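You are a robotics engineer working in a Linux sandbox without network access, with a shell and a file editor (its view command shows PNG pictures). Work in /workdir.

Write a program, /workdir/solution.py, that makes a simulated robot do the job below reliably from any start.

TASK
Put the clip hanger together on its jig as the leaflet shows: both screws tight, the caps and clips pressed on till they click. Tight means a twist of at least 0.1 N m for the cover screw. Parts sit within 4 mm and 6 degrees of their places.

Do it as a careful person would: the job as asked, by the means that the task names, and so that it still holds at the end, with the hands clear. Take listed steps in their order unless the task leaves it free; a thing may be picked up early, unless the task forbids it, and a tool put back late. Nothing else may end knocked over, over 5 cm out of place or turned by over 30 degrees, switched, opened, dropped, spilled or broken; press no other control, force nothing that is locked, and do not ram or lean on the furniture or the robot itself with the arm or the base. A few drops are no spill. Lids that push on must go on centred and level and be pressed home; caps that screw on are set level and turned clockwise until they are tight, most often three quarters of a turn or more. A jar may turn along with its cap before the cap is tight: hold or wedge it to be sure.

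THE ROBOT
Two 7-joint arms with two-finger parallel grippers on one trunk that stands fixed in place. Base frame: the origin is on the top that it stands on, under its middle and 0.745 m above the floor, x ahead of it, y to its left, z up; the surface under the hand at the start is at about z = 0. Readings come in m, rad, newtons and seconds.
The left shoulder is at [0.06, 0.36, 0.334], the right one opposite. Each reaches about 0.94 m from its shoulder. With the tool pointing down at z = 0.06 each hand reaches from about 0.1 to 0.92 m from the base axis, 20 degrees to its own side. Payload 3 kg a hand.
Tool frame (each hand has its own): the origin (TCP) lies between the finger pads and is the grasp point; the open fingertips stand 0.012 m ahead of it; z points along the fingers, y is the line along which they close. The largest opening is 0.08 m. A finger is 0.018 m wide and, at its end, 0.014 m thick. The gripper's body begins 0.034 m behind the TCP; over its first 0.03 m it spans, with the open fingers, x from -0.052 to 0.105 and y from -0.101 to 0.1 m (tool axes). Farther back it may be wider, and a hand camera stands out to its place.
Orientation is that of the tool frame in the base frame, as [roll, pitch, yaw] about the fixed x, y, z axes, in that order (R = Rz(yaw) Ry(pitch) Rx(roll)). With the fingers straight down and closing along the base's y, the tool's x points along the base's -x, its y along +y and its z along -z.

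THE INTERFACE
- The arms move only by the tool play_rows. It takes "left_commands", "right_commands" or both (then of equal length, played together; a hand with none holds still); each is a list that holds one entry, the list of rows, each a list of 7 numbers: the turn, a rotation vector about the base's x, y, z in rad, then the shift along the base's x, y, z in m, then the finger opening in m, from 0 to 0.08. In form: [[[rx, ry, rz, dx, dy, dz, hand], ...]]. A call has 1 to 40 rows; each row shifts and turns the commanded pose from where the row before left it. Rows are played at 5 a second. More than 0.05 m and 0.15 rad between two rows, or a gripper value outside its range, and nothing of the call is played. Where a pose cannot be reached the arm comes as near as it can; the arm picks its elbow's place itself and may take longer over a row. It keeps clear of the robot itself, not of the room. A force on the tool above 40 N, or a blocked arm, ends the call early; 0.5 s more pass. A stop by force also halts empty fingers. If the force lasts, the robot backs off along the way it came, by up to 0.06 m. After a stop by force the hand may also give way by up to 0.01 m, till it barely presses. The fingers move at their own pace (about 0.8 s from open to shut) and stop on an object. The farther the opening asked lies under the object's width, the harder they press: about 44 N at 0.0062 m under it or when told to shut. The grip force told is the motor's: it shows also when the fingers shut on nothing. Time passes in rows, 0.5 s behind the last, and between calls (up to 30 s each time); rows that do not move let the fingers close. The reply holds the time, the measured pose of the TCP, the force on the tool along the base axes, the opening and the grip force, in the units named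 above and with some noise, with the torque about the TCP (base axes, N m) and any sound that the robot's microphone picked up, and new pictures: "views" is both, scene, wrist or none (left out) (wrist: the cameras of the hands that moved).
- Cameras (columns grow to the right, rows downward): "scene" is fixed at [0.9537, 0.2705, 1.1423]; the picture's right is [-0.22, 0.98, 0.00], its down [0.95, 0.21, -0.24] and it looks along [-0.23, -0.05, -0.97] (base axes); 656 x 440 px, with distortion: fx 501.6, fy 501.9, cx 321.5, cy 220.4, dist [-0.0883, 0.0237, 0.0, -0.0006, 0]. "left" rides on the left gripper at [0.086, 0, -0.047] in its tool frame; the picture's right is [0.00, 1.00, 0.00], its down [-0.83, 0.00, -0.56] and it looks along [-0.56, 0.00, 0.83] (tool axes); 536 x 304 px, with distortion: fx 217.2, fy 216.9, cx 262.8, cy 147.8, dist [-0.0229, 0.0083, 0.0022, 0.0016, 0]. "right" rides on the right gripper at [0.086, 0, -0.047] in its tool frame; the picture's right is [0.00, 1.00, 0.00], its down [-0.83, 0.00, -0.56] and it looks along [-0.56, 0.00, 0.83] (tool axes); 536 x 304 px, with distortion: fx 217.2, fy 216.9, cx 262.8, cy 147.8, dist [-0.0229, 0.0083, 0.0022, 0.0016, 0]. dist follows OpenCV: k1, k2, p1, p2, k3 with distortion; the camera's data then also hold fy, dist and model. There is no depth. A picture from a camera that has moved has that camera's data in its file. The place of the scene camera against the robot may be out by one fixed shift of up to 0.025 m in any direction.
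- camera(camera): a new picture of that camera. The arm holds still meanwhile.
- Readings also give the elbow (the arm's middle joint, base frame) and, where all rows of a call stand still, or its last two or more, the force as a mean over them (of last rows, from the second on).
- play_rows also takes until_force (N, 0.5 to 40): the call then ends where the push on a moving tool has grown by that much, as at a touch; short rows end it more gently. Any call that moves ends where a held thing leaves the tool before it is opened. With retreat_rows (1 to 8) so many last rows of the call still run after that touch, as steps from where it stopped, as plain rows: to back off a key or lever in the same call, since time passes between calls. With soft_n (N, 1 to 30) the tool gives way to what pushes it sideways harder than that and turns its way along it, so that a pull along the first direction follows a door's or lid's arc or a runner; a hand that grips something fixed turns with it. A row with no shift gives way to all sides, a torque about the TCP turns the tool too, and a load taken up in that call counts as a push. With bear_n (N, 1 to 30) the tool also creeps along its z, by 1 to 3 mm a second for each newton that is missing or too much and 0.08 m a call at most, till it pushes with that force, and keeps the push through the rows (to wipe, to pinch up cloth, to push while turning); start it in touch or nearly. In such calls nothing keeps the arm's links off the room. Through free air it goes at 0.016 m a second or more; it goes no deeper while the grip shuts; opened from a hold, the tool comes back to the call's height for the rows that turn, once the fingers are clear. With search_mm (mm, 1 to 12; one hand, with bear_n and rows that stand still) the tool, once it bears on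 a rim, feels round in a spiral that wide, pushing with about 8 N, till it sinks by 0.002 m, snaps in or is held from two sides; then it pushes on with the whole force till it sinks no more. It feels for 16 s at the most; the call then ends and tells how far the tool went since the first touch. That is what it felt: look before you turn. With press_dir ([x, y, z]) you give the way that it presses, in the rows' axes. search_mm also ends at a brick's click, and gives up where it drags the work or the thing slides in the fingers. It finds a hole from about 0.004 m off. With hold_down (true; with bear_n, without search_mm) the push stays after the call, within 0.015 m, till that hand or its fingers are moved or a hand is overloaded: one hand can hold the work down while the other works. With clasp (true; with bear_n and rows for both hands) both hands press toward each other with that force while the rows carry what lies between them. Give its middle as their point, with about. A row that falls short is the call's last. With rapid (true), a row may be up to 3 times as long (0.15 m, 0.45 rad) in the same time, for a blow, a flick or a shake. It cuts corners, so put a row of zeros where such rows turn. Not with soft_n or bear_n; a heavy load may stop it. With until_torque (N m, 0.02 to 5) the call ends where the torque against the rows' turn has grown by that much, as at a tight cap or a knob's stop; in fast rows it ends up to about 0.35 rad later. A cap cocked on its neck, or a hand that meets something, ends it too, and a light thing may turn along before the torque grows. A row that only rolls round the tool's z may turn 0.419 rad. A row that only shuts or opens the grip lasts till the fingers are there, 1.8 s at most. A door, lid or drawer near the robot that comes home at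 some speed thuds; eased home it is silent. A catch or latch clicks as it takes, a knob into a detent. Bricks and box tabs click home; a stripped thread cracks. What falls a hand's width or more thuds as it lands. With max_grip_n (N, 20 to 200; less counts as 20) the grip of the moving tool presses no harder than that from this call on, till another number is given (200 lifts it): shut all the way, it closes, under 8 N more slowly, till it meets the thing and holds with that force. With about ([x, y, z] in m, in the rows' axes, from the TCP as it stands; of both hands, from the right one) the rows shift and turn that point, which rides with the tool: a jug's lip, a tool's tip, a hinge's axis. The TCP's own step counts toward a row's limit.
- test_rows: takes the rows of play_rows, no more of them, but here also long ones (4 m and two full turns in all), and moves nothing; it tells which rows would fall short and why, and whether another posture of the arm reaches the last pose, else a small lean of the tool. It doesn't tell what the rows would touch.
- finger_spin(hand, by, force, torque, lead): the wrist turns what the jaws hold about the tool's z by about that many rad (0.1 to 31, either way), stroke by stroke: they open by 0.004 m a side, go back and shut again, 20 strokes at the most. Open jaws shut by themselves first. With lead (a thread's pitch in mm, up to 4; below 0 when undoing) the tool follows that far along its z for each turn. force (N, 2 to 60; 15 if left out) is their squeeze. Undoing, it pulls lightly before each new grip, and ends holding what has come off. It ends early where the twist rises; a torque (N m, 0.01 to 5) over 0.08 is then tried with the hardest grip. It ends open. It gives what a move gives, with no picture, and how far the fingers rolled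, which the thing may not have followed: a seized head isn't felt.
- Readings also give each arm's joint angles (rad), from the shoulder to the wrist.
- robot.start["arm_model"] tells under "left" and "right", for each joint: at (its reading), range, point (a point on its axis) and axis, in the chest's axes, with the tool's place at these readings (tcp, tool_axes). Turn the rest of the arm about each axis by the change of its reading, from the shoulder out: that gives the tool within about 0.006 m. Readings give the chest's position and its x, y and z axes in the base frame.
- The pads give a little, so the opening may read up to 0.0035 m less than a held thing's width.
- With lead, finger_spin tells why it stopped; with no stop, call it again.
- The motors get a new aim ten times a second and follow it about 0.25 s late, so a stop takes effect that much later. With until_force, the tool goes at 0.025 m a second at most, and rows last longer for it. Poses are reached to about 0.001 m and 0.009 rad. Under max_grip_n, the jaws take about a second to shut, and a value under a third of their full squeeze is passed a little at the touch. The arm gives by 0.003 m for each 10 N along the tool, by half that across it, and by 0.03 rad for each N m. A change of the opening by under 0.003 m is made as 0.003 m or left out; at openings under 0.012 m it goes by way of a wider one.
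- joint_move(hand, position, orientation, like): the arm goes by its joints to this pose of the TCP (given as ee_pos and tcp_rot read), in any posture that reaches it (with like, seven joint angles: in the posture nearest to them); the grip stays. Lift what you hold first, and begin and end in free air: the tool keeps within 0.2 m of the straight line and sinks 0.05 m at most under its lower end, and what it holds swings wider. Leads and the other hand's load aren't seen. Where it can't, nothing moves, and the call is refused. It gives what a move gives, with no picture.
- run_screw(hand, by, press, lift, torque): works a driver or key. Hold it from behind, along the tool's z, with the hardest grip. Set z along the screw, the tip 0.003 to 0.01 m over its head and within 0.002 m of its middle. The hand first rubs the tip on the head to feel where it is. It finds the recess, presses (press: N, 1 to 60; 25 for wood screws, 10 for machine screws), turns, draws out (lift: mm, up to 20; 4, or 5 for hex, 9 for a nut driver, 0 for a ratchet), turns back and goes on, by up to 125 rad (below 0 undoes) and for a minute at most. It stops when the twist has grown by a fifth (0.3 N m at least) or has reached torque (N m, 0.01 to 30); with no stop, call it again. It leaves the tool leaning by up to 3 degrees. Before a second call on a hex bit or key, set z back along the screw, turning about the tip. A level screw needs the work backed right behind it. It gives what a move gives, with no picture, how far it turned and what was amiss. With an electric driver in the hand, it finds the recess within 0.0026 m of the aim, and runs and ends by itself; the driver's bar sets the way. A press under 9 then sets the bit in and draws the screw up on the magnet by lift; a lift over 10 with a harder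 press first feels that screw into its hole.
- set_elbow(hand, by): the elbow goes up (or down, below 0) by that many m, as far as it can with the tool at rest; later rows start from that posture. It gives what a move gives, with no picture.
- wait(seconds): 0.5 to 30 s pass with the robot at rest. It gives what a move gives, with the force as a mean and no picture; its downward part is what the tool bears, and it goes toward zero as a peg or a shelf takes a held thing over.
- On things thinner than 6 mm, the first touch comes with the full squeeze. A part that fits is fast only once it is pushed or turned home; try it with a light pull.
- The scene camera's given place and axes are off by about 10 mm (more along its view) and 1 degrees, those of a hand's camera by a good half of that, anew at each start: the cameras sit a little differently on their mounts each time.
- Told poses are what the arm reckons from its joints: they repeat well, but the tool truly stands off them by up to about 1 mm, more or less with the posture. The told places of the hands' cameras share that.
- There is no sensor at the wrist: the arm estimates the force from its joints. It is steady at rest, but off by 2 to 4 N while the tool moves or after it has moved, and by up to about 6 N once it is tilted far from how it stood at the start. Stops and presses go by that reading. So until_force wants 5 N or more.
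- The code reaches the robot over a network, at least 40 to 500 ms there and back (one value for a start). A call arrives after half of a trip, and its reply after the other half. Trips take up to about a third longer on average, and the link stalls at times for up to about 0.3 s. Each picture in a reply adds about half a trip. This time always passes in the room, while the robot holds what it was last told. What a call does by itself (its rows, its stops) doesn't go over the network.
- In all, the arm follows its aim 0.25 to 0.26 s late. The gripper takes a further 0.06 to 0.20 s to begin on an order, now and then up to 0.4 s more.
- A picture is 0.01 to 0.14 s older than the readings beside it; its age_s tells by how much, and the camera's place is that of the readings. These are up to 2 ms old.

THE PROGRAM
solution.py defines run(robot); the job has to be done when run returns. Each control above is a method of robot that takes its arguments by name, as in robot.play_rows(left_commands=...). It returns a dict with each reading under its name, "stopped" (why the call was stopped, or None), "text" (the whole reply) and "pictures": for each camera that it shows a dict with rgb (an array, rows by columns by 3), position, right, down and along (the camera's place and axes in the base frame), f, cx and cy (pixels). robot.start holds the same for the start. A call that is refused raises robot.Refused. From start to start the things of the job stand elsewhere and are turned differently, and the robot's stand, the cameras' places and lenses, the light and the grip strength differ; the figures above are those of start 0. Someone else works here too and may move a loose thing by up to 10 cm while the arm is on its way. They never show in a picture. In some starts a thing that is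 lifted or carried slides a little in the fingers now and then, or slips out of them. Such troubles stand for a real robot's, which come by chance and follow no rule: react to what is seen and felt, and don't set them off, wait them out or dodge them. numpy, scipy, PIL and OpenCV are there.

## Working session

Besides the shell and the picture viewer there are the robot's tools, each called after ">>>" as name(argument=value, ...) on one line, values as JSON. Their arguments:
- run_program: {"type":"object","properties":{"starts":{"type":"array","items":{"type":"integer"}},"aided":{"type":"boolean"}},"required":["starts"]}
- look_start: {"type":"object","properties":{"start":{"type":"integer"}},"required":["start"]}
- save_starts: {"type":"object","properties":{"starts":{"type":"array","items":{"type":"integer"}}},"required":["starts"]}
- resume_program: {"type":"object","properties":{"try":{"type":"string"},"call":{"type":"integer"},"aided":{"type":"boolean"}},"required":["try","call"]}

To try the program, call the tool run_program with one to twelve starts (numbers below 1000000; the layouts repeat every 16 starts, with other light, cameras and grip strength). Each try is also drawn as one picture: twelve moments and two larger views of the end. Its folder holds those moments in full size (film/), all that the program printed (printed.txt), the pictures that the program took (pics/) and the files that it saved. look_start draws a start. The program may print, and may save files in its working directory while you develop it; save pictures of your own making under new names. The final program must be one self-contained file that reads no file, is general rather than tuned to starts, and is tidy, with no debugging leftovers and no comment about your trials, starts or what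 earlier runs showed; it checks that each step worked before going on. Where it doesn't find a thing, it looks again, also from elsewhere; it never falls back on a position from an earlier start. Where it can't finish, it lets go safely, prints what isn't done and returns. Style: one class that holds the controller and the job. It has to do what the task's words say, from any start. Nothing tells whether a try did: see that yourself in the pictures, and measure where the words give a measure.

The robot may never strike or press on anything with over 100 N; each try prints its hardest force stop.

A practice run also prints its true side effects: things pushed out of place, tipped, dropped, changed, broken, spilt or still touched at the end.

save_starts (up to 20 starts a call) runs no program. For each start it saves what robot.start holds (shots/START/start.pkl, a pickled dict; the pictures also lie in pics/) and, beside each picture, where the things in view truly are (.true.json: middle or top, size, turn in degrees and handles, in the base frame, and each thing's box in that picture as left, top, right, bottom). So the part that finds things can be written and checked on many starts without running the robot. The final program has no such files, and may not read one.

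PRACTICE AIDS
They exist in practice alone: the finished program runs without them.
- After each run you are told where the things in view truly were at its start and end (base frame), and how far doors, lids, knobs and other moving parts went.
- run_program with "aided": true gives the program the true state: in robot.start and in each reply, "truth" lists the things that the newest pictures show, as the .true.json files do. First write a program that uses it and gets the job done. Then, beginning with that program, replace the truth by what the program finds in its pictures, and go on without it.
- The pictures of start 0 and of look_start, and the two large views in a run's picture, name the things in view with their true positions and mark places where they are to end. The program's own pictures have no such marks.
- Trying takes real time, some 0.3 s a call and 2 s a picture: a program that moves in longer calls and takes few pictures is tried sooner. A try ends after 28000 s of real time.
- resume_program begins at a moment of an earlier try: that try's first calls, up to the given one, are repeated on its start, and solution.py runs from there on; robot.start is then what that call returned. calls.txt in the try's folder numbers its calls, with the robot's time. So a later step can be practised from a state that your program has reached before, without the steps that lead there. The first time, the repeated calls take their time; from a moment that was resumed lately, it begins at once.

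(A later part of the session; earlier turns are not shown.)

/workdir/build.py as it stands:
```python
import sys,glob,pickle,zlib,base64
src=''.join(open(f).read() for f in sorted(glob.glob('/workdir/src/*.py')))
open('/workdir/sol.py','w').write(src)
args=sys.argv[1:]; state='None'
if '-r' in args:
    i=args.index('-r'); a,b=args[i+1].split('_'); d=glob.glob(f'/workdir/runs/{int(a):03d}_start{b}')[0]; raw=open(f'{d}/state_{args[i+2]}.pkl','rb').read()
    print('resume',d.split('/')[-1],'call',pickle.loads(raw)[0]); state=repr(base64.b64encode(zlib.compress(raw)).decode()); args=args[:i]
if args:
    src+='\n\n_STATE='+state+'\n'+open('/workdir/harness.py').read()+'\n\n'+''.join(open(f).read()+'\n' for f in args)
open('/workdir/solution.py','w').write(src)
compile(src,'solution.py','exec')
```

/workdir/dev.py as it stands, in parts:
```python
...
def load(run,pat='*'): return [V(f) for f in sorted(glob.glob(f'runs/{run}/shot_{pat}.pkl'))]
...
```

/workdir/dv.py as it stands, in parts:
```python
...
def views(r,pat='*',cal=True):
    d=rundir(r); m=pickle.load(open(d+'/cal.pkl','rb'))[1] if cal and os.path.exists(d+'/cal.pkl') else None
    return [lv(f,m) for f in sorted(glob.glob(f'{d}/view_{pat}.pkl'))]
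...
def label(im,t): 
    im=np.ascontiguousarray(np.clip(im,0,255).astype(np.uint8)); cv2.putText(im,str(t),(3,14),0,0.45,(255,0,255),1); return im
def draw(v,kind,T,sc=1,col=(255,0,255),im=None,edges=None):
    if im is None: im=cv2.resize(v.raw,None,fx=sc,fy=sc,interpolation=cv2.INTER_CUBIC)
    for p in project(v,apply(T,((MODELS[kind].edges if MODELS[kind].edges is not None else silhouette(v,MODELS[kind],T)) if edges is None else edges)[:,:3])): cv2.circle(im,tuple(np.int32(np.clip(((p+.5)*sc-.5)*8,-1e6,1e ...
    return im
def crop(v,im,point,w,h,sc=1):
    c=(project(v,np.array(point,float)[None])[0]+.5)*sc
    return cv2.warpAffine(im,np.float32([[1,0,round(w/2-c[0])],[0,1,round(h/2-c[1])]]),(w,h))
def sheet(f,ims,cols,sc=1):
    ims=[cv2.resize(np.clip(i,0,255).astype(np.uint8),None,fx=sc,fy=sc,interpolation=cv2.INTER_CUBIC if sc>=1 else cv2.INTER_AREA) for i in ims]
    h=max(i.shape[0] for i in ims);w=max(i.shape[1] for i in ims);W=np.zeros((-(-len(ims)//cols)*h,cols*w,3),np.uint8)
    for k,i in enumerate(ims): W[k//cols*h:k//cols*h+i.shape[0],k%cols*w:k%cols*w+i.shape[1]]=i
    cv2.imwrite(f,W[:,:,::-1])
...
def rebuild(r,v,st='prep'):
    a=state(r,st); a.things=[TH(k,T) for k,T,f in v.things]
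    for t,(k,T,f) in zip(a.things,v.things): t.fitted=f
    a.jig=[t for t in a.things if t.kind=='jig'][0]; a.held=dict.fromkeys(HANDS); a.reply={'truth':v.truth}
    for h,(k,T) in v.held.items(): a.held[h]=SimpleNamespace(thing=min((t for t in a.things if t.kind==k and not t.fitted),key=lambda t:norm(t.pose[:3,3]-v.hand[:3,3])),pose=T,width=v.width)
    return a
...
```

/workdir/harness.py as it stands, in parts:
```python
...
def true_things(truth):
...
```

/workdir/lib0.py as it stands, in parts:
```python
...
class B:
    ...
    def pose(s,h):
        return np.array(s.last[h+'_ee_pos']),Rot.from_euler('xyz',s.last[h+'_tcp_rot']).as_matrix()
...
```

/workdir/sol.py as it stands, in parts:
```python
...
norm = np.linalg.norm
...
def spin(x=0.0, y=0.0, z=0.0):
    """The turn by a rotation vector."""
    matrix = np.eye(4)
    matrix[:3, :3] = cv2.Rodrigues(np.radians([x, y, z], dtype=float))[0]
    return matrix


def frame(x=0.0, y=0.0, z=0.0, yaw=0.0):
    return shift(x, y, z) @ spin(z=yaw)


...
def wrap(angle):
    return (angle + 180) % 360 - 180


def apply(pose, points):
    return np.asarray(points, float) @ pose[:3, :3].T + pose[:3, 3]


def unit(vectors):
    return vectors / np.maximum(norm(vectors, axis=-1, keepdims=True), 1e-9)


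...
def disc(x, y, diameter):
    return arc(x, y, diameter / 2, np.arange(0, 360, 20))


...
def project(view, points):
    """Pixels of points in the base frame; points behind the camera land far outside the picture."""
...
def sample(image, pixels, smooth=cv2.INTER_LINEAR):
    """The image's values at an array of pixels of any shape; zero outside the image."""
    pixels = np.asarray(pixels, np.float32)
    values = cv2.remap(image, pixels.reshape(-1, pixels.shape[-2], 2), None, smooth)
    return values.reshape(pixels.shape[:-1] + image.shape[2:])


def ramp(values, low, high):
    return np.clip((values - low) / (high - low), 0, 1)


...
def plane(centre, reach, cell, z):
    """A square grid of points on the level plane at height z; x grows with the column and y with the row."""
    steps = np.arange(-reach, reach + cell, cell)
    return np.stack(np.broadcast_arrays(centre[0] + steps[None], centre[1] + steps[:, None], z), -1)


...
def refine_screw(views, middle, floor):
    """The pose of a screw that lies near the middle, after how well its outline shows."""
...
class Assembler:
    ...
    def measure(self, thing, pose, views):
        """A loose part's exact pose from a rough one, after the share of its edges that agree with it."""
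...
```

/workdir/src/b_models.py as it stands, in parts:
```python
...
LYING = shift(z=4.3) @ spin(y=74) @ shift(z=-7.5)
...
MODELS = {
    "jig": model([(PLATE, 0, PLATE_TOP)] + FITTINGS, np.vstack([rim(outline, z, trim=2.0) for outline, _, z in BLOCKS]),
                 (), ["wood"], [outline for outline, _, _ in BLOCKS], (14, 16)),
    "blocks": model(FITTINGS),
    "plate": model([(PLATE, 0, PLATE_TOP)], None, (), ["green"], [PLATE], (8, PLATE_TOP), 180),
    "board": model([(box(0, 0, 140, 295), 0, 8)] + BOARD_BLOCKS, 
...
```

```bash
cd /workdir && cat > t17.py <<'E'
from dv import *
out=pickle.load(open('screwviews.pkl','rb'))
# dedupe: by run, position, view type
seen=set(); sel=[]
for o in out:
    k=(o[0],tuple((o[3]/3).round()),o[1][4:],round(o[4]/10))
    if k in seen: continue
    seen.add(k); sel.append(o)
print(len(sel)); pickle.dump(sel,open('screwsel.pkl','wb'))
ims=[]
for o in [o for o in sel if o[0].startswith('34') and 'inspect' in o[1]][:48]:
    v=views(o[0],o[1])[0]
    im=cv2.resize(v.raw,None,fx=3,fy=3,interpolation=cv2.INTER_CUBIC)
    ims.append(label(crop(v,im,o[3],150,150,3),o[0][3:]+' '+o[1][:3]+' %d'%o[2]))
sheet('v/a.png',ims,8)
E
python3 t17.py
```

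```text
153
```

View /workdir/v/a.png

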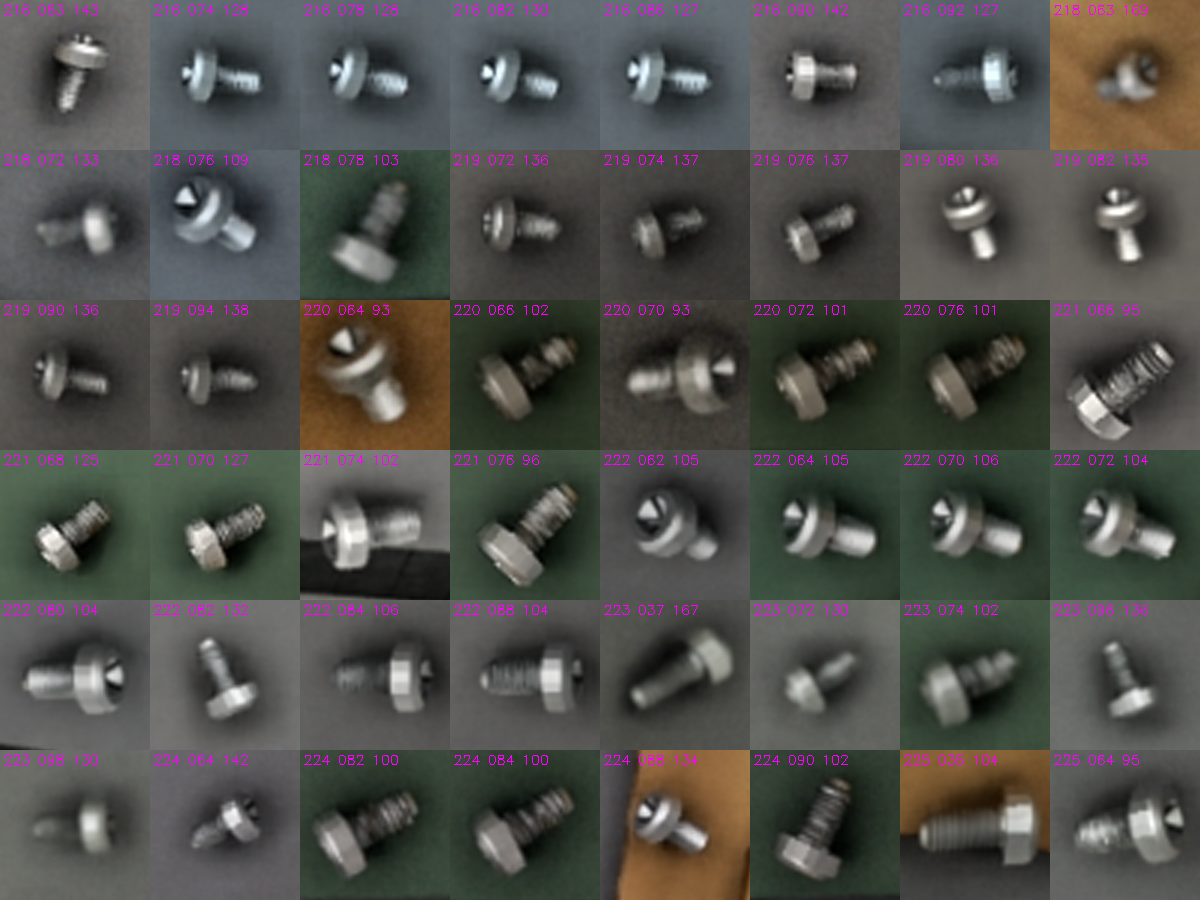

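```bash
cd /workdir && cat > t18.py <<'E'
from dv import *
sel=pickle.load(open('screwsel.pkl','rb'))
for o in sel[60:64]:
    v=views(o[0],o[1])[0]
    for k,T,p,t in true_things(v.truth):
        if k=='screw': print(o[:3],t)
import collections
print(collections.Counter(o[0] for o in sel))
E
python3 t18.py; nproc; free -g | head -2
```

```text
('34_216', '078_inspect', 128) {'name': 'cover screw', 'centre': [0.734, -0.303, 0.004], 'size': [0.011, 0.011, 0.015], 'yaw': 90.0, 'tilt': 74, 'foot_top_z': [-0.003, 0.012]}
('34_216', '078_inspect', 128) {'name': 'cover screw', 'centre': [0.534, -0.092, 0.004], 'size': [0.011, 0.011, 0.015], 'yaw': -17.0, 'tilt': 74, 'foot_top_z': [-0.004, 0.013]}
('34_216', '081_pick', 144) {'name': 'cover screw', 'centre': [0.734, -0.303, 0.004], 'size': [0.011, 0.011, 0.015], 'yaw': 90.0, 'tilt': 74, 'foot_top_z': [-0.003, 0.012]}
('34_216', '081_pick', 144) {'name': 'cover screw', 'centre': [0.534, -0.092, 0.004], 'size': [0.011, 0.011, 0.015], 'yaw': -17.0, 'tilt': 74, 'foot_top_z': [-0.004, 0.013]}
('34_216', '082_inspect', 130) {'name': 'cover screw', 'centre': [0.734, -0.303, 0.004], 'size': [0.011, 0.011, 0.015], 'yaw': 90.0, 'tilt': 74, 'foot_top_z': [-0.003, 0.012]}
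('34_216', '082_inspect', 130) {'name': 'cover screw', 'centre': [0.499, -0.055, 0.004], 'size': [0.011, 0.011, 0.015], 'yaw': -17.0, 'tilt': 74, 'foot_top_z': [-0.004, 0.013]}
('34_216', '085_pick', 143) {'name': 'cover screw', 'centre': [0.734, -0.303, 0.004], 'size': [0.011, 0.011, 0.015], 'yaw': 90.0, 'tilt': 74, 'foot_top_z': [-0.003, 0.012]}
('34_216', '085_pick', 143) {'name': 'cover screw', 'centre': [0.499, -0.055, 0.004], 'size': [0.011, 0.011, 0.015], 'yaw': -17.0, 'tilt': 74, 'foot_top_z': [-0.004, 0.013]}
Counter({'34_222': 16, '33_211': 14, '34_216': 14, '34_219': 14, '33_213': 12, '33_215': 11, '33_212': 10, '34_220': 10, '34_221': 10, '34_224': 10, '34_223': 9, '34_218': 8, '33_214': 7, '34_225': 6, '33_209': 2})
2
               total        used        free      shared  buff/cache   available
Mem:               3           0           2           0           1           3
```

```bash
cd /workdir && python3 build.py x_dev.py && cat > t19.py <<'E'
from dv import *
sel=pickle.load(open('screwsel.pkl','rb'))
sel=[o for o in sel if o[0].startswith('34') and o[2]<160]
ims=[]
for o in sel:
    if 'inspect' not in o[1]: continue
    v=views(o[0],o[1])[0]; a=rebuild(o[0],v); p=o[3]
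    th=min([t for t in a.things if t.kind=='screw'],key=lambda t:norm(t.pose[:3,3]-p))
    floor=round(p[2]-4.3) 
    floor=min((0,8,12),key=lambda f:abs(f-floor))
    s,T=refine_screw([v],p,floor)
    e=apply(T,(0,0,7.5))-p
    s2,T2=a.measure(th,th.pose,[v]); e2=apply(T2,(0,0,7.5))-p
    print(o[0],o[1][:5],o[2],'%.2f'%s,e.round(1),'| %.2f'%s2,e2.round(1))
    ims.append(label(crop(v,draw(v,'screw',T,4),o[3],170,170,4),o[0][3:]+' '+o[1][:3]+' %.2f'%s))
sheet('v/a.png',ims,8)
E
python3 t19.py
```

```text
34_216 063_i 143 0.54 [2.1 1.6 0.3] | 0.01 [-5.7  4.6  0.3]
34_216 074_i 128 0.49 [2.7 0.4 0.3] | 0.49 [2.7 0.3 0.3]
34_216 078_i 128 0.54 [-0.2 -0.7  0.3] | 0.53 [-0.2 -0.7  0.3]
34_216 082_i 130 0.47 [ 0.5 -0.7  0.3] | 0.36 [-4.5  0.2  0.3]
34_216 086_i 127 0.55 [-0.3 -0.7  0.3] | 0.58 [-0.3 -0.7  0.3]
34_216 090_i 142 0.79 [-0.   1.3  0.3] | 0.78 [0.2 1.4 0.3]
34_216 092_i 127 0.67 [ 0.  -0.6  0.3] | 0.67 [ 0.1 -0.7  0.3]
34_218 072_i 133 0.75 [ 0.6 -0.4  0.3] | 0.74 [ 0.6 -0.4  0.3]
34_218 076_i 109 0.65 [-0.9 -1.3  0.3] | 0.62 [-0.9 -1.3  0.3]
34_218 078_i 103 0.86 [ 0.4 -0.1  0.3] | 0.83 [ 0.4 -0.1  0.3]
34_219 072_i 136 0.63 [-0.1 -0.5  0.3] | 0.60 [2.4 0.4 0.3]
34_219 074_i 137 0.69 [0.6 0.5 0.3] | 0.74 [0.6 0.5 0.3]
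34_219 076_i 137 0.77 [0.5 0.3 0.3] | 0.72 [0.5 0.3 0.3]
34_219 080_i 136 0.57 [1.  0.7 0.3] | 0.55 [1.4 0.4 0.3]
34_219 082_i 135 0.55 [ 2.  -0.1  0.3] | 0.53 [1.5 0.8 0.3]
34_219 090_i 136 0.47 [1.9 1.1 0.3] | 0.47 [1.9 1.1 0.3]
34_219 094_i 138 0.61 [-0.6 -0.4  0.3] | 0.58 [ 0.3 -2.2  0.3]
34_220 064_i 93 0.75 [ 0.3 -0.5  0.3] | 0.78 [ 0.3 -0.5  0.3]
34_220 066_i 102 0.73 [1.  1.2 0.3] | 0.77 [0.9 1.2 0.3]
34_220 070_i 93 0.69 [0.1 0.7 0.3] | 0.64 [0.1 0.7 0.3]
34_220 072_i 101 0.75 [0.7 0.8 0.3] | 0.75 [0.7 0.8 0.3]
34_220 076_i 101 0.78 [0.5 1.  0.3] | 0.77 [0.5 1.  0.3]
34_221 066_i 95 0.65 [ 2.8 -0.1  0.3] | 0.65 [ 2.7 -0.1  0.3]
34_221 068_i 125 0.66 [ 0.8 -0.4  0.3] | 0.68 [ 0.8 -0.4  0.3]
34_221 070_i 127 0.89 [ 1.2 -0.   0.3] | 0.90 [ 1.2 -0.   0.3]
34_221 074_i 102 0.72 [1.5 0.8 0.3] | 0.56 [ 5.4 -4.7  0.3]
34_221 076_i 96 0.82 [ 1.2 -0.3  0.3] | 0.88 [ 1.2 -0.3  0.3]
34_222 062_i 105 0.76 [1.5 0.6 0.3] | 0.75 [1.5 0.6 0.3]
34_222 064_i 105 0.78 [1.3 0.4 0.3] | 0.79 [1.2 0.4 0.3]
34_222 070_i 106 0.80 [1.9 0.8 0.3] | 0.82 [1.7 0.9 0.3]
34_222 072_i 104 0.87 [1.3 0.4 0.3] | 0.84 [1.3 0.3 0.3]
34_222 080_i 104 0.63 [1.1 0.2 0.3] | 0.64 [1.1 0.2 0.3]
34_222 082_i 132 0.79 [-0.  -0.2  0.3] | 0.78 [-0.  -0.2  0.3]
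34_222 084_i 106 0.45 [1.8 0.5 0.3] | 0.46 [1.8 0.6 0.3]
34_222 088_i 104 0.64 [0.9 0.3 0.3] | 0.66 [0.9 0.3 0.3]
34_223 072_i 130 0.65 [ 1.3 -0.2  0.3] | 0.66 [0.1 0.2 0.3]
34_223 074_i 102 0.67 [ 0.7 -1.5  0.3] | 0.66 [ 0.4 -0.3  0.3]
34_223 096_i 136 0.73 [ 1.1 -0.7  0.3] | 0.70 [ 0.9 -0.6  0.3]
34_223 098_i 130 0.47 [-0.8 -2.4  0.3] | 0.48 [-0.8 -2.4  0.3]
34_224 064_i 142 0.51 [-0.5 -1.3  0.3] | 0.52 [ 1.5 -3.5  0.3]
34_224 082_i 100 0.84 [-0.9  0.1  0.3] | 0.81 [-0.9  0.1  0.3]
34_224 084_i 100 0.83 [0.2 0.3 0.3] | 0.86 [0.2 0.3 0.3]
34_224 088_i 134 0.61 [ 0.6 -0.2  0.3] | 0.46 [ 1.1 -7.3 -7.7]
34_224 090_i 102 0.78 [-0.  -0.2  0.3] | 0.84 [-0.  -0.2  0.3]
34_225 035_i 104 0.74 [0.9 0.4 0.3] | 0.71 [ 4.3  4.7 -7.7]
34_225 064_i 95 0.64 [0.2 0.8 0.3] | 0.64 [0.2 0.8 0.3]
34_225 066_i 98 0.80 [ 0.5 -0.2  0.3] | 0.80 [ 0.5 -0.2  0.3]
```

View /workdir/v/a.png

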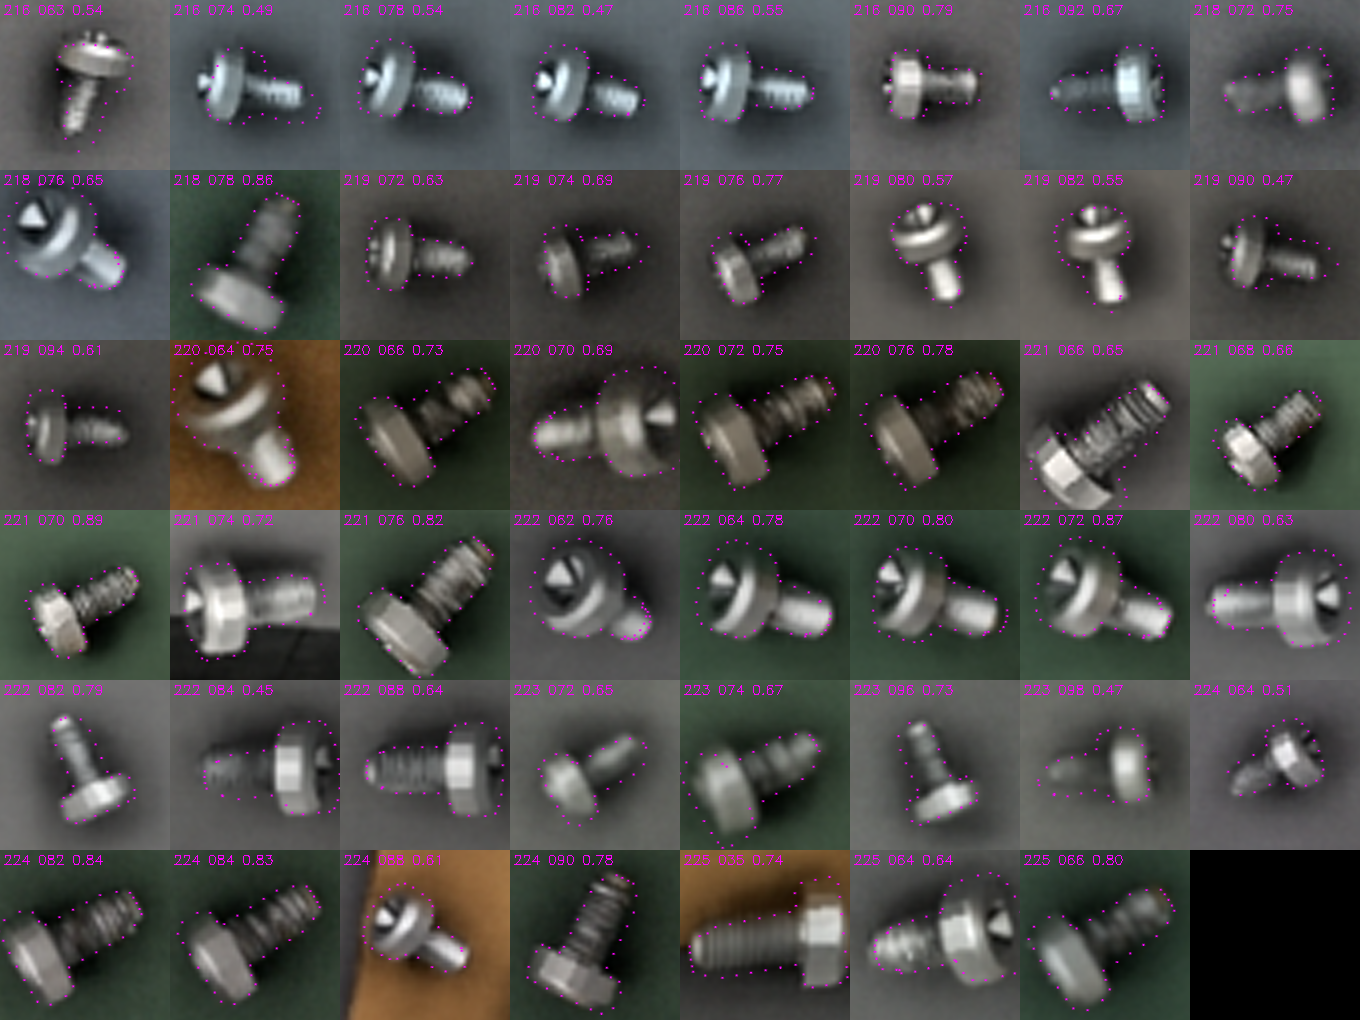

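```bash
cd /workdir && cat > t20.py <<'E'
from dv import *
import collections
out=pickle.load(open('screwviews.pkl','rb'))
G=collections.OrderedDict()
for o in out:
    k=(o[0],tuple(o[3].round()),o[4]); G.setdefault(k,[]).append(o)
data=[]
for k,os_ in G.items():
    vs=[]
    for o in os_:
        v=views(o[0],o[1])[0]
        if any(norm(v.pose[:3,3]-u.pose[:3,3])<15 for u in vs): continue
        a=rebuild(o[0],v); th=min([t for t in a.things if t.kind=='screw'],key=lambda t:norm(t.pose[:3,3]-o[3]))
        v.maps=None; v.truth=None; v.things=None; v.rgb=v.raw; v.clear=v.clear.astype(np.uint8)
        if sample(np.float32(v.clear),project(v,plane(o[3],8,2,o[3][2]))).mean()<0.9: continue
        vs.append(v)
    if vs: data.append((k[0],o[3],vs))
print(len(data),sum(len(d[2]) for d in data))
pickle.dump(data,open('screwdata.pkl','wb'))
E
python3 t20.py
cat > t21.py <<'E'
from dv import *
data=pickle.load(open('screwdata.pkl','rb'))
for r,p,vs in data:
    for v in vs: v.rgb=np.float32(v.raw); v.clear=np.float32(v.clear)
PAR=dict(s1=0.7,s2=2.5,core=0.8,win=4.0,log=20,soft=0)
def cand(views,middle,floor,yaws,reach=7,cell=0.5,s1=0.7,s2=2.5,core=0.8,win=4.0,log=20,soft=0):
    part=MODELS['screw']; half=int(17/cell)
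    grid=plane(middle,reach+half*cell,cell,floor+4.3)
    blur=lambda im,s:cv2.GaussianBlur(im,(0,0),s/cell)
    flats=[]
    for v in views:
        px=project(v,grid); im=np.log(sample(v.rgb,px,cv2.INTER_CUBIC).mean(2).clip(0)+log)
        im=(blur(im,s1)-blur(im,s2))*sample(v.clear,px)
        if soft: im=im/np.hypot(im,soft)
        flats.append(np.float32(im))
    maps=[]
    for yaw in yaws:
        tot=0
        for v,im in zip(views,flats):
            ray=np.r_[middle[:2],floor+4.3]-v.pose[:3,3]; m=np.zeros((2*half+1,)*2,np.uint8)
            for prism in part.prisms:
                q=apply(spin(z=yaw)@LYING,prism); q=q[:,:2]-(q[:,2:]-4.3)*ray[:2]/ray[2]
                cv2.fillConvexPoly(m,cv2.convexHull(np.int32(16*(q/cell+half))),1,shift=4)
            d=cv2.distanceTransform(m,cv2.DIST_L2,5)*cell; o=cv2.distanceTransform(1-m,cv2.DIST_L2,5)*cell
            t=np.float32(ramp(d,0.3,2*core+0.3)); t=blur(t,s1)-blur(t,s2); w=np.float32(o<win); t*=w
            tot=tot+cv2.matchTemplate(im,t/norm(t),cv2.TM_CCORR)/np.sqrt(cv2.matchTemplate(im*im,w,cv2.TM_CCORR).clip(0)+1e-4)/len(views)
        maps.append(tot)
    return np.array(maps),grid[half:-half,half:-half]
def est(views,middle,floor,**k):
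    yaws=np.arange(0,360,10); M,g=cand(views,middle,floor,yaws,**k)
    i,r,c=np.unravel_index(M.argmax(),M.shape); s=M.max(axis=(1,2)); a,b,cc=s[i-1],s[i],s[(i+1)%36]
    yaw=yaws[i]+10*0.5*(a-cc)/(a-2*b+cc)
    other=s[np.abs(wrap(yaws-yaw))>45].max()
    return b,frame(*g[r,c,:2],floor,yaw)@LYING,other,yaw
def fl(p): return min((0,8,12),key=lambda f:abs(f-p[2]+4.3))
if __name__=='__main__':
    ims=[];labels=[]
    for n,(r,p,vs) in enumerate(data):
        t0=time.time(); s,T,o,yaw=est(vs,p,fl(p)); labels.append((T,yaw))
        e=apply(T,(0,0,7.5))-p
        print(n,r,len(vs),'%.2f %.2f'%(s,o),e.round(1)[:2],' '.join('%.2f/%d'%(x[0],wrap(x[3]-yaw)) for x in (est([v],p,fl(p)) for v in vs)))
        v=vs[0]; ims.append(label(crop(v,draw(v,'screw',T,3),p,130,130,3),'%d %.2f'%(n,s)))
    sheet('v/a.png',ims,11); pickle.dump(labels,open('screwlabels.pkl','wb'))
E
time python3 t21.py
```

```text
83 196
0 33_209 2 0.62 0.32 [0. 0.] 0.75/1 0.60/-2
1 33_211 2 0.76 0.44 [ 2.  -0.5] 0.83/0 0.72/0
2 33_211 3 0.70 0.41 [0.5 0. ] 0.80/2 0.75/0 0.74/-3
3 33_211 2 0.68 0.54 [0. 0.] 0.78/1 0.70/-4
4 33_211 2 0.64 0.39 [ 1.  -0.5] 0.69/3 0.80/-3
5 33_211 2 0.62 0.38 [-0.5 -0.5] 0.84/-2 0.59/0
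6 33_211 2 0.61 0.35 [-0.5 -0.5] 0.82/-3 0.62/3
7 33_211 2 0.85 0.55 [0.5 0. ] 0.84/0 0.86/0
8 33_212 2 0.64 0.40 [ 0.5 -1. ] 0.83/0 0.67/0
9 33_212 2 0.71 0.50 [-0.5  0. ] 0.79/-2 0.82/-1
10 33_212 2 0.65 0.52 [ 0. -2.] 0.68/2 0.76/0
11 33_212 3 0.54 0.34 [0. 0.] 0.44/-96 0.75/-4 0.79/0
12 33_212 2 0.59 0.34 [ 1.  -0.5] 0.69/1 0.78/0
13 33_212 2 0.72 0.56 [ 1.  -1.5] 0.71/0 0.78/0
14 33_213 3 0.51 0.33 [0.5 0.5] 0.71/0 0.80/0 0.53/4
15 33_213 2 0.62 0.30 [0.5 0.5] 0.74/0 0.70/-3
16 33_213 2 0.85 0.53 [ 1.5 -0.5] 0.86/0 0.92/0
17 33_213 2 0.83 0.56 [ 1.  -0.5] 0.79/-1 0.87/1
18 33_213 2 0.85 0.56 [1.5 0. ] 0.83/1 0.87/0
19 33_213 2 0.86 0.50 [ 0.5 -1. ] 0.86/-1 0.88/1
20 33_214 2 0.59 0.38 [-0.5 -0.5] 0.73/1 0.63/2
21 33_214 2 0.84 0.56 [ 1. -1.] 0.83/0 0.85/0
22 33_214 2 0.84 0.53 [ 1. -1.] 0.84/1 0.86/-2
23 33_214 2 0.45 0.39 [5. 1.] 0.57/-18 0.41/-81
24 33_215 2 0.63 0.39 [1. 0.] 0.68/-1 0.68/3
25 33_215 2 0.84 0.49 [ 1.  -0.5] 0.88/0 0.84/1
26 33_215 3 0.77 0.51 [ 0.5 -1. ] 0.81/1 0.77/2 0.78/-2
27 33_215 4 0.52 0.32 [-0.5  0. ] 0.81/-4 0.61/1 0.78/-4 0.57/-4
28 33_215 2 0.81 0.51 [ 1. -1.] 0.85/0 0.82/1
29 33_215 2 0.40 0.30 [ 5.5 -2.5] 0.72/-15 0.74/-12
30 34_216 5 0.58 0.36 [0.5 0. ] 0.61/-1 0.79/-1 0.60/-2 0.77/2 0.56/2
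31 34_216 3 0.62 0.40 [ 0.5 -0.5] 0.82/0 0.74/-1 0.62/-1
32 34_216 3 0.60 0.41 [ 0.  -0.5] 0.79/0 0.73/-2 0.59/-2
33 34_216 3 0.57 0.40 [ 0.5 -0.5] 0.73/2 0.74/-1 0.55/-5
34 34_216 2 0.84 0.50 [ 0. -1.] 0.80/0 0.88/0
35 34_216 2 0.77 0.46 [0. 0.] 0.81/0 0.78/0
36 34_216 2 0.74 0.60 [-0.5 -0.5] 0.75/0 0.74/0
37 34_218 7 0.39 0.27 [ 0.  -1.5] 0.48/11 0.50/-77 0.51/99 0.84/6 0.62/3 0.60/5 0.48/116
38 34_218 2 0.74 0.55 [ 0.5 -1. ] 0.76/1 0.77/-1
39 34_218 2 0.62 0.40 [-0.5 -0.5] 0.56/0 0.71/0
40 34_218 2 0.84 0.53 [ 0.5 -0.5] 0.86/0 0.83/0
41 34_219 2 0.71 0.47 [0.5 0. ] 0.80/0 0.73/2
42 34_219 2 0.74 0.46 [0. 0.] 0.80/0 0.73/0
43 34_219 2 0.81 0.46 [0.5 0. ] 0.86/0 0.81/-1
44 34_219 2 0.58 0.37 [0.5 0. ] 0.75/0 0.58/0
45 34_219 2 0.57 0.36 [ 0.5 -0.5] 0.74/-1 0.61/3
46 34_219 4 0.52 0.38 [0.5 0. ] 0.83/1 0.56/0 0.70/1 0.68/0
47 34_219 3 0.75 0.43 [1. 0.] 0.79/1 0.76/0 0.73/-1
48 34_219 2 0.84 0.48 [ 0.5 -1. ] 0.83/1 0.86/0
49 34_220 2 0.39 0.33 [ 0.5 -1. ] 0.65/0 0.51/-1
50 34_220 2 0.86 0.53 [1.5 1. ] 0.85/1 0.91/-1
51 34_220 2 0.52 0.35 [0.5 0.5] 0.56/-1 0.72/5
52 34_220 4 0.68 0.35 [0.5 0. ] 0.86/0 0.55/-1 0.77/-1 0.74/-2
53 34_220 2 0.86 0.55 [1. 1.] 0.83/0 0.91/0
54 34_221 2 0.61 0.40 [ 2.  -1.5] 0.77/-2 0.59/2
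55 34_221 2 0.70 0.37 [ 1. -1.] 0.84/0 0.70/0
56 34_221 2 0.82 0.52 [1.  0.5] 0.85/0 0.82/1
57 34_221 2 0.58 0.33 [1.  1.5] 0.71/-7 0.54/3
58 34_221 2 0.84 0.51 [1.5 0. ] 0.87/0 0.87/0
59 34_222 2 0.39 0.35 [1. 0.] 0.58/-5 0.66/-3
60 34_222 3 0.50 0.32 [2. 1.] 0.74/5 0.50/1 0.73/0
61 34_222 2 0.70 0.40 [2. 1.] 0.76/3 0.71/0
62 34_222 2 0.72 0.40 [2. 1.] 0.74/3 0.80/0
63 34_222 2 0.75 0.42 [2.5 1. ] 0.78/2 0.75/0
64 34_222 2 0.77 0.42 [2.5 1. ] 0.80/1 0.82/0
65 34_222 2 0.78 0.46 [1. 0.] 0.74/0 0.87/1
66 34_222 2 0.61 0.37 [ 1.  -1.5] 0.58/-6 0.79/1
67 34_222 2 0.82 0.55 [ 0.  -0.5] 0.85/0 0.79/-1
68 34_222 3 0.76 0.54 [ 0.  -0.5] 0.65/-1 0.89/0 0.80/1
69 34_222 2 0.67 0.53 [ 0.  -0.5] 0.68/0 0.75/0
70 34_223 7 0.47 0.26 [-0.5 -1.5] 0.82/1 0.77/0 0.77/0 0.57/-77 0.44/46 0.62/3 0.50/115
71 34_223 2 0.67 0.37 [ 0.  -0.5] 0.78/0 0.69/0
72 34_223 2 0.80 0.55 [0.5 0. ] 0.83/0 0.78/0
73 34_223 2 0.77 0.37 [1.  0.5] 0.81/0 0.77/0
74 34_223 1 0.65 0.64 [5.  0.5] 0.65/0
75 34_224 3 0.52 0.32 [ 0. -2.] 0.66/0 0.51/-81 0.49/-1
76 34_224 2 0.76 0.41 [0. 0.] 0.83/0 0.83/0
77 34_224 2 0.85 0.57 [0.5 0.5] 0.86/0 0.87/1
78 34_224 2 0.60 0.33 [1. 1.] 0.68/1 0.57/0
79 34_224 2 0.84 0.51 [-0.5  0. ] 0.84/0 0.87/0
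80 34_225 3 0.58 0.40 [1.  0.5] 0.77/2 0.60/-3 0.62/-1
81 34_225 2 0.57 0.36 [0.5 0.5] 0.61/-1 0.69/0
82 34_225 2 0.85 0.56 [0.5 0. ] 0.84/0 0.86/0
real	0m19.613s
user	0m19.218s
sys	0m0.559s
```

View /workdir/v/a.png

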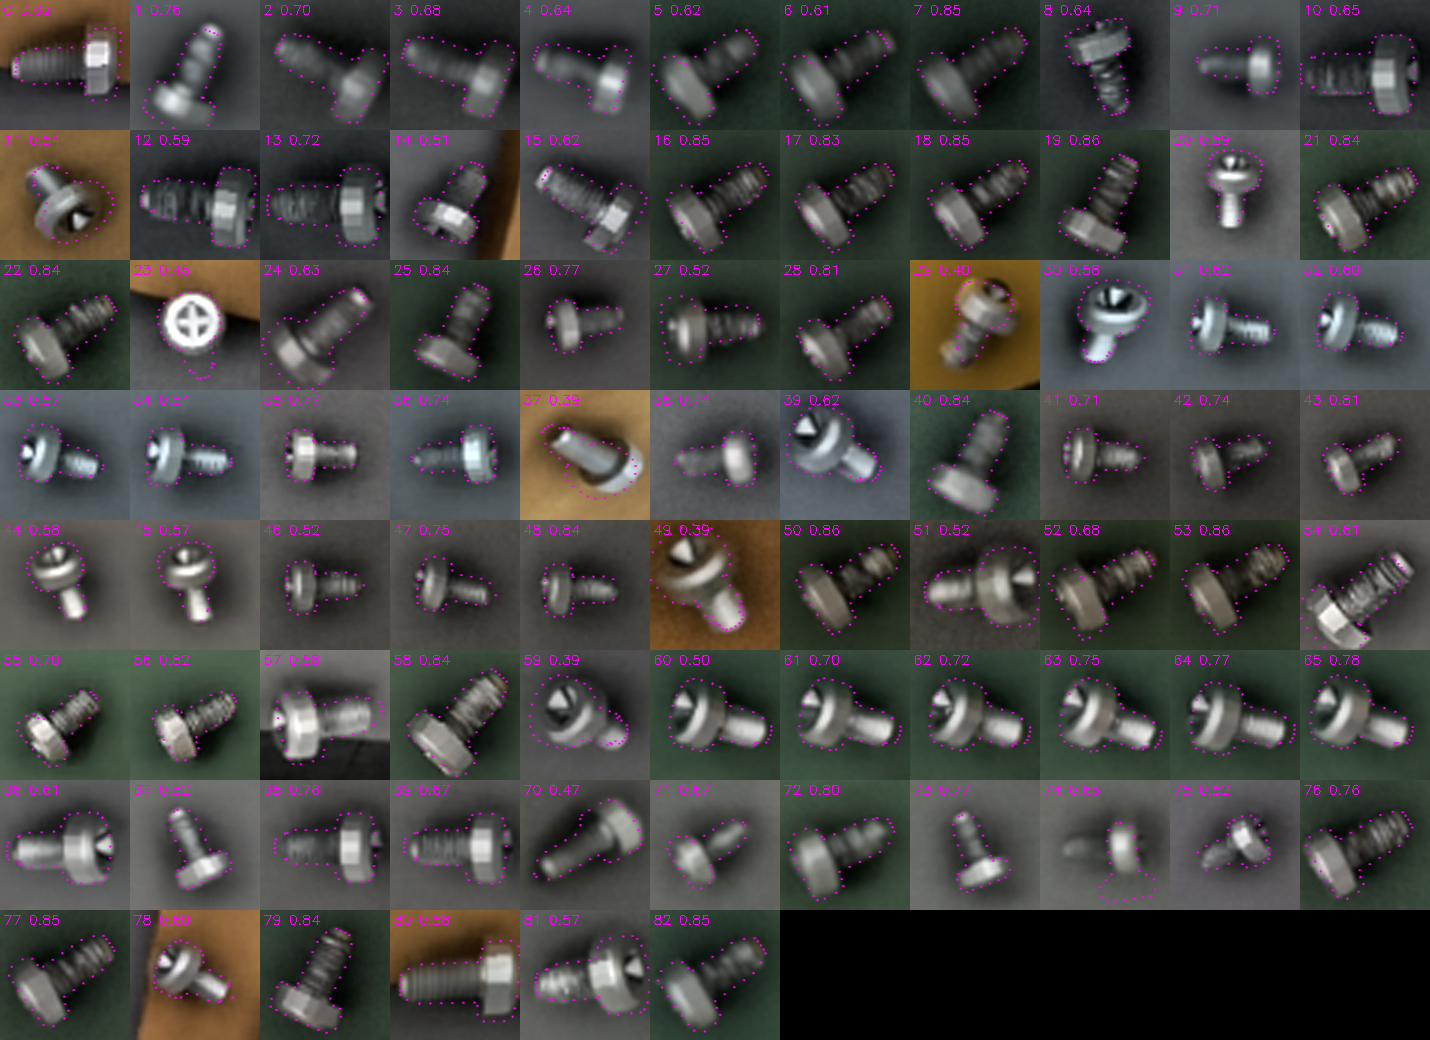

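```bash
cd /workdir && cat > t22.py <<'E'
from dv import *
data=pickle.load(open('screwdata.pkl','rb')); labels=pickle.load(open('screwlabels.pkl','rb'))
for r,p,vs in data:
    for v in vs: v.rgb=np.float32(v.raw); v.clear=np.float32(v.clear)
def fl(p): return min((0,8,12),key=lambda f:abs(f-p[2]+4.3))
labels[74]=(None,labels[74][1]+0)
def cand(views,middle,floor,yaws,reach=7,cell=0.5,s1=0.7,s2=2.5,core=0.8,win=4.0,log=20,soft=0,face=1.0,mix=(1/3,1/3,1/3),lo=0.3,head=1.0,hh=15,fd=9):
    part=MODELS['screw']; half=int(16/cell)
    grid=plane(middle,reach+half*cell,cell,floor+4.3)
    blur=lambda im,s:cv2.GaussianBlur(im,(0,0),s/cell)
    flats=[]
    for v in views:
        px=project(v,grid); im=np.log((sample(v.rgb,px,cv2.INTER_CUBIC)@np.float32(mix)).clip(0)+log)
        im=(blur(im,s1)-blur(im,s2))*sample(v.clear,px)
        if soft: im=im/np.hypot(im,soft)
        flats.append(np.float32(im))
    maps=[]
    top=np.array([(x,y,15) for x,y in disc(0,0,fd)])
    prisms=[q.copy() for q in part.prisms]; prisms[2][prisms[2][:,2]>14,2]=hh
    for yaw in yaws:
        tot=0; R=spin(z=yaw)@LYING
        for v,im in zip(views,flats):
            ray=np.r_[middle[:2],floor+4.3]-v.pose[:3,3]; m=np.zeros((2*half+1,)*2,np.uint8)
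            def hull(q):
                q=apply(R,q); q=q[:,:2]-(q[:,2:]-4.3)*ray[:2]/ray[2]; return cv2.convexHull(np.int32(16*(q/cell+half)))
            for prism in prisms: cv2.fillConvexPoly(m,hull(prism),1,shift=4)
            d=cv2.distanceTransform(m,cv2.DIST_L2,5)*cell; o=cv2.distanceTransform(1-m,cv2.DIST_L2,5)*cell
            t=np.float32(ramp(d,lo,2*core+lo))
            if face!=1 and ray@R[:3,2]<0:
                f=np.ones_like(t); cv2.fillConvexPoly(f,hull(top),face,shift=4); t*=f
            t=blur(t,s1)-blur(t,s2); w=np.float32(o<win); t*=w
            tot=tot+cv2.matchTemplate(im,t/norm(t),cv2.TM_CCORR)/np.sqrt(cv2.matchTemplate(im*im,w,cv2.TM_CCORR).clip(0)+1e-4)/len(views)
        maps.append(tot)
    return np.array(maps),grid[half:-half,half:-half]
yaws=np.arange(0,360,15)
def ev(**k):
    R=[]
    for n,((r,p,vs),(T,yaw)) in enumerate(zip(data,labels)):
        if n in(23,29,74): continue
        for v in vs[:3]:
            ray=unit(p-v.pose[:3,3])
            if -ray[2]<0.7: continue
            M,g=cand([v],p,fl(p),yaw+yaws,**k); s=M.max(axis=(1,2)); r_,c=np.unravel_index(M[0].argmax(),M[0].shape)
            R.append((s[0],s[0]-s[3:-2].max(),*(g[r_,c,:2]-p[:2]),ray@T[:3,2]))
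    R=np.array(R); e=norm(R[:,2:4],axis=1)
    print(k,len(R),'score p5 %.2f med %.2f | margin min %.2f p5 %.2f med %.2f | err med %.2f p95 %.2f'%(np.percentile(R[:,0],5),np.median(R[:,0]),R[:,1].min(),np.percentile(R[:,1],5),np.median(R[:,1]),np.median(e),np.percentile(e,95)),flush=True)
    return R
if __name__=='__main__':
  for k in eval(sys.argv[1]): ev(**k)
E
time python3 t22.py "[{},dict(face=0.5),dict(face=0.2),dict(soft=0.08),dict(mix=(0,0,1)),dict(hh=14),dict(s2=1.8),dict(s2=3.5),dict(core=1.2),dict(core=0.5),dict(win=2.5),dict(s1=1.0)]"
```

```text
{} 167 score p5 0.53 med 0.78 | margin min -0.14 p5 0.06 med 0.25 | err med 1.12 p95 2.92
{'face': 0.5} 167 score p5 0.57 med 0.78 | margin min -0.08 p5 0.06 med 0.24 | err med 1.12 p95 2.69
{'face': 0.2} 167 score p5 0.58 med 0.77 | margin min -0.06 p5 0.04 med 0.21 | err med 1.12 p95 2.63
{'soft': 0.08} 167 score p5 0.60 med 0.75 | margin min -0.09 p5 0.12 med 0.30 | err med 1.12 p95 2.65
{'mix': (0, 0, 1)} 167 score p5 0.57 med 0.78 | margin min -0.11 p5 0.08 med 0.25 | err med 1.12 p95 2.92
{'hh': 14} 167 score p5 0.58 med 0.78 | margin min -0.15 p5 0.06 med 0.22 | err med 1.12 p95 3.19
{'s2': 1.8} 167 score p5 0.49 med 0.75 | margin min -0.17 p5 0.04 med 0.23 | err med 1.12 p95 2.85
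{'s2': 3.5} 167 score p5 0.54 med 0.77 | margin min -0.07 p5 0.06 med 0.23 | err med 1.41 p95 3.20
{'core': 1.2} 167 score p5 0.55 med 0.79 | margin min -0.10 p5 0.07 med 0.25 | err med 1.41 p95 3.04
{'core': 0.5} 167 score p5 0.48 med 0.73 | margin min -0.14 p5 0.00 med 0.22 | err med 1.12 p95 2.97
{'win': 2.5} 167 score p5 0.56 med 0.78 | margin min -0.15 p5 0.04 med 0.22 | err med 1.12 p95 2.92
{'s1': 1.0} 167 score p5 0.57 med 0.80 | margin min -0.13 p5 0.06 med 0.25 | err med 1.12 p95 3.00
real	0m57.982s
user	0m57.738s
sys	0m0.311s
```

```bash
cd /workdir && time python3 t22.py "[dict(dict(face=0.5,soft=0.08,mix=(0,0.3,0.7),s1=0.8,s2=3,core=0.9),**k) for k in ({},dict(soft=0.04),dict(soft=0.14),dict(face=0.3),dict(face=0.7),dict(fd=11),dict(fd=11,face=0.3),dict(hh=14.3),dict(s2=2.3),dict(s2=4),dict(lo=0),dict(lo=0.7),dict(win=6),dict(win=3),dict(s1=1.1),dict(s1=0.5),dict(mix=(0,0,1)),dict(log=5),dict(log=60,soft=0.05))]" | sed "s/'mix': (0, 0.3, 0.7), //"
```

```text
{'face': 0.5, 'soft': 0.08, 's1': 0.8, 's2': 3, 'core': 0.9} 167 score p5 0.62 med 0.74 | margin min -0.07 p5 0.10 med 0.28 | err med 1.12 p95 2.92
{'face': 0.5, 'soft': 0.04, 's1': 0.8, 's2': 3, 'core': 0.9} 167 score p5 0.59 med 0.71 | margin min -0.02 p5 0.09 med 0.28 | err med 1.12 p95 2.92
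{'face': 0.5, 'soft': 0.14, 's1': 0.8, 's2': 3, 'core': 0.9} 167 score p5 0.64 med 0.77 | margin min -0.10 p5 0.11 med 0.28 | err med 1.12 p95 2.69
{'face': 0.3, 'soft': 0.08, 's1': 0.8, 's2': 3, 'core': 0.9} 167 score p5 0.62 med 0.73 | margin min -0.06 p5 0.12 med 0.25 | err med 1.12 p95 2.69
{'face': 0.7, 'soft': 0.08, 's1': 0.8, 's2': 3, 'core': 0.9} 167 score p5 0.62 med 0.75 | margin min -0.07 p5 0.11 med 0.29 | err med 1.12 p95 2.92
{'face': 0.5, 'soft': 0.08, 's1': 0.8, 's2': 3, 'core': 0.9, 'fd': 11} 167 score p5 0.62 med 0.74 | margin min -0.09 p5 0.10 med 0.28 | err med 1.12 p95 2.92
{'face': 0.3, 'soft': 0.08, 's1': 0.8, 's2': 3, 'core': 0.9, 'fd': 11} 167 score p5 0.60 med 0.72 | margin min -0.13 p5 0.11 med 0.25 | err med 1.12 p95 2.65
{'face': 0.5, 'soft': 0.08, 's1': 0.8, 's2': 3, 'core': 0.9, 'hh': 14.3} 167 score p5 0.63 med 0.74 | margin min -0.05 p5 0.11 med 0.26 | err med 1.12 p95 3.20
{'face': 0.5, 'soft': 0.08, 's1': 0.8, 's2': 2.3, 'core': 0.9} 167 score p5 0.62 med 0.75 | margin min -0.04 p5 0.12 med 0.28 | err med 1.12 p95 2.50
{'face': 0.5, 'soft': 0.08, 's1': 0.8, 's2': 4, 'core': 0.9} 167 score p5 0.59 med 0.72 | margin min -0.07 p5 0.10 med 0.26 | err med 1.12 p95 2.92
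{'face': 0.5, 'soft': 0.08, 's1': 0.8, 's2': 3, 'core': 0.9, 'lo': 0} 167 score p5 0.59 med 0.73 | margin min -0.05 p5 0.09 med 0.27 | err med 1.12 p95 2.69
{'face': 0.5, 'soft': 0.08, 's1': 0.8, 's2': 3, 'core': 0.9, 'lo': 0.7} 167 score p5 0.62 med 0.72 | margin min -0.06 p5 0.11 med 0.25 | err med 1.12 p95 2.92
{'face': 0.5, 'soft': 0.08, 's1': 0.8, 's2': 3, 'core': 0.9, 'win': 6} 167 score p5 0.59 med 0.71 | margin min -0.08 p5 0.13 med 0.28 | err med 1.12 p95 2.92
{'face': 0.5, 'soft': 0.08, 's1': 0.8, 's2': 3, 'core': 0.9, 'win': 3} 167 score p5 0.64 med 0.75 | margin min -0.07 p5 0.09 med 0.27 | err med 1.12 p95 2.92
{'face': 0.5, 'soft': 0.08, 's1': 1.1, 's2': 3, 'core': 0.9} 167 score p5 0.63 med 0.76 | margin min -0.07 p5 0.10 med 0.28 | err med 1.12 p95 2.92
{'face': 0.5, 'soft': 0.08, 's1': 0.5, 's2': 3, 'core': 0.9} 167 score p5 0.61 med 0.72 | margin min -0.06 p5 0.11 med 0.28 | err med 1.12 p95 2.65
{'face': 0.5, 'soft': 0.08, 'mix': (0, 0, 1), 's1': 0.8, 's2': 3, 'core': 0.9} 167 score p5 0.62 med 0.74 | margin min -0.08 p5 0.11 med 0.29 | err med 1.12 p95 2.92
{'face': 0.5, 'soft': 0.08, 's1': 0.8, 's2': 3, 'core': 0.9, 'log': 5} 167 score p5 0.61 med 0.74 | margin min -0.05 p5 0.09 med 0.28 | err med 1.12 p95 2.92
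{'face': 0.5, 'soft': 0.05, 's1': 0.8, 's2': 3, 'core': 0.9, 'log': 60} 167 score p5 0.62 med 0.72 | margin min -0.07 p5 0.12 med 0.27 | err med 1.12 p95 2.92
real	1m32.868s
user	1m32.702s
sys	0m0.203s
```

```bash
cd /workdir && sed -i 's/hh=15,fd=9)/hh=15,fd=9,rise=0)/; s/grid=plane(middle,reach+half\*cell,cell,floor+4.3)/grid=plane(middle,reach+half*cell,cell,floor+4.3+rise)/' t22.py && time python3 t22.py "[dict(dict(face=0.5,soft=0.08,s1=0.8,s2=2.3,core=0.9),**k) for k in ({},dict(rise=0.7),dict(rise=1.4),dict(rise=2.1),dict(rise=1.4,hh=14.5))]"; grep -n "refine_screw\|spot_screw\|search(" src/*.py
```

```text
{'face': 0.5, 'soft': 0.08, 's1': 0.8, 's2': 2.3, 'core': 0.9} 167 score p5 0.62 med 0.75 | margin min -0.03 p5 0.11 med 0.28 | err med 1.12 p95 2.50
{'face': 0.5, 'soft': 0.08, 's1': 0.8, 's2': 2.3, 'core': 0.9, 'rise': 0.7} 167 score p5 0.61 med 0.75 | margin min -0.02 p5 0.11 med 0.28 | err med 1.00 p95 2.10
{'face': 0.5, 'soft': 0.08, 's1': 0.8, 's2': 2.3, 'core': 0.9, 'rise': 1.4} 167 score p5 0.61 med 0.75 | margin min -0.03 p5 0.11 med 0.28 | err med 0.71 p95 1.80
{'face': 0.5, 'soft': 0.08, 's1': 0.8, 's2': 2.3, 'core': 0.9, 'rise': 2.1} 167 score p5 0.61 med 0.75 | margin min -0.02 p5 0.10 med 0.28 | err med 0.71 p95 1.80
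{'face': 0.5, 'soft': 0.08, 's1': 0.8, 's2': 2.3, 'core': 0.9, 'rise': 1.4, 'hh': 14.5} 167 score p5 0.63 med 0.75 | margin min -0.04 p5 0.12 med 0.28 | err med 0.71 p95 1.80
src/d_vision.py:137:def spot_screw(view, centre, reach, floor):
src/d_vision.py:200:def search(views, part, poses, reach, step):
src/d_vision.py:313:    finder = spot_clip if kind == "clip" else spot_screw
src/d_vision.py:332:def refine_screw(views, middle, floor):
src/d_vision.py:335:    score, pose = search(views, part, [frame(*middle[:2], floor, yaw) @ LYING for yaw in range(0, 360, 15)], 5, 0.7)
src/g_survey.py:120:            _, pose = search(views, MODELS["board"], poses, 6, 1.0)
src/h_pick.py:53:            return best_of([refine_screw(views, apply(pose, thing.model.middle), floor) for floor in self.floors(kind, pose)])
real	0m24.765s
user	0m24.658s
sys	0m0.207s
```

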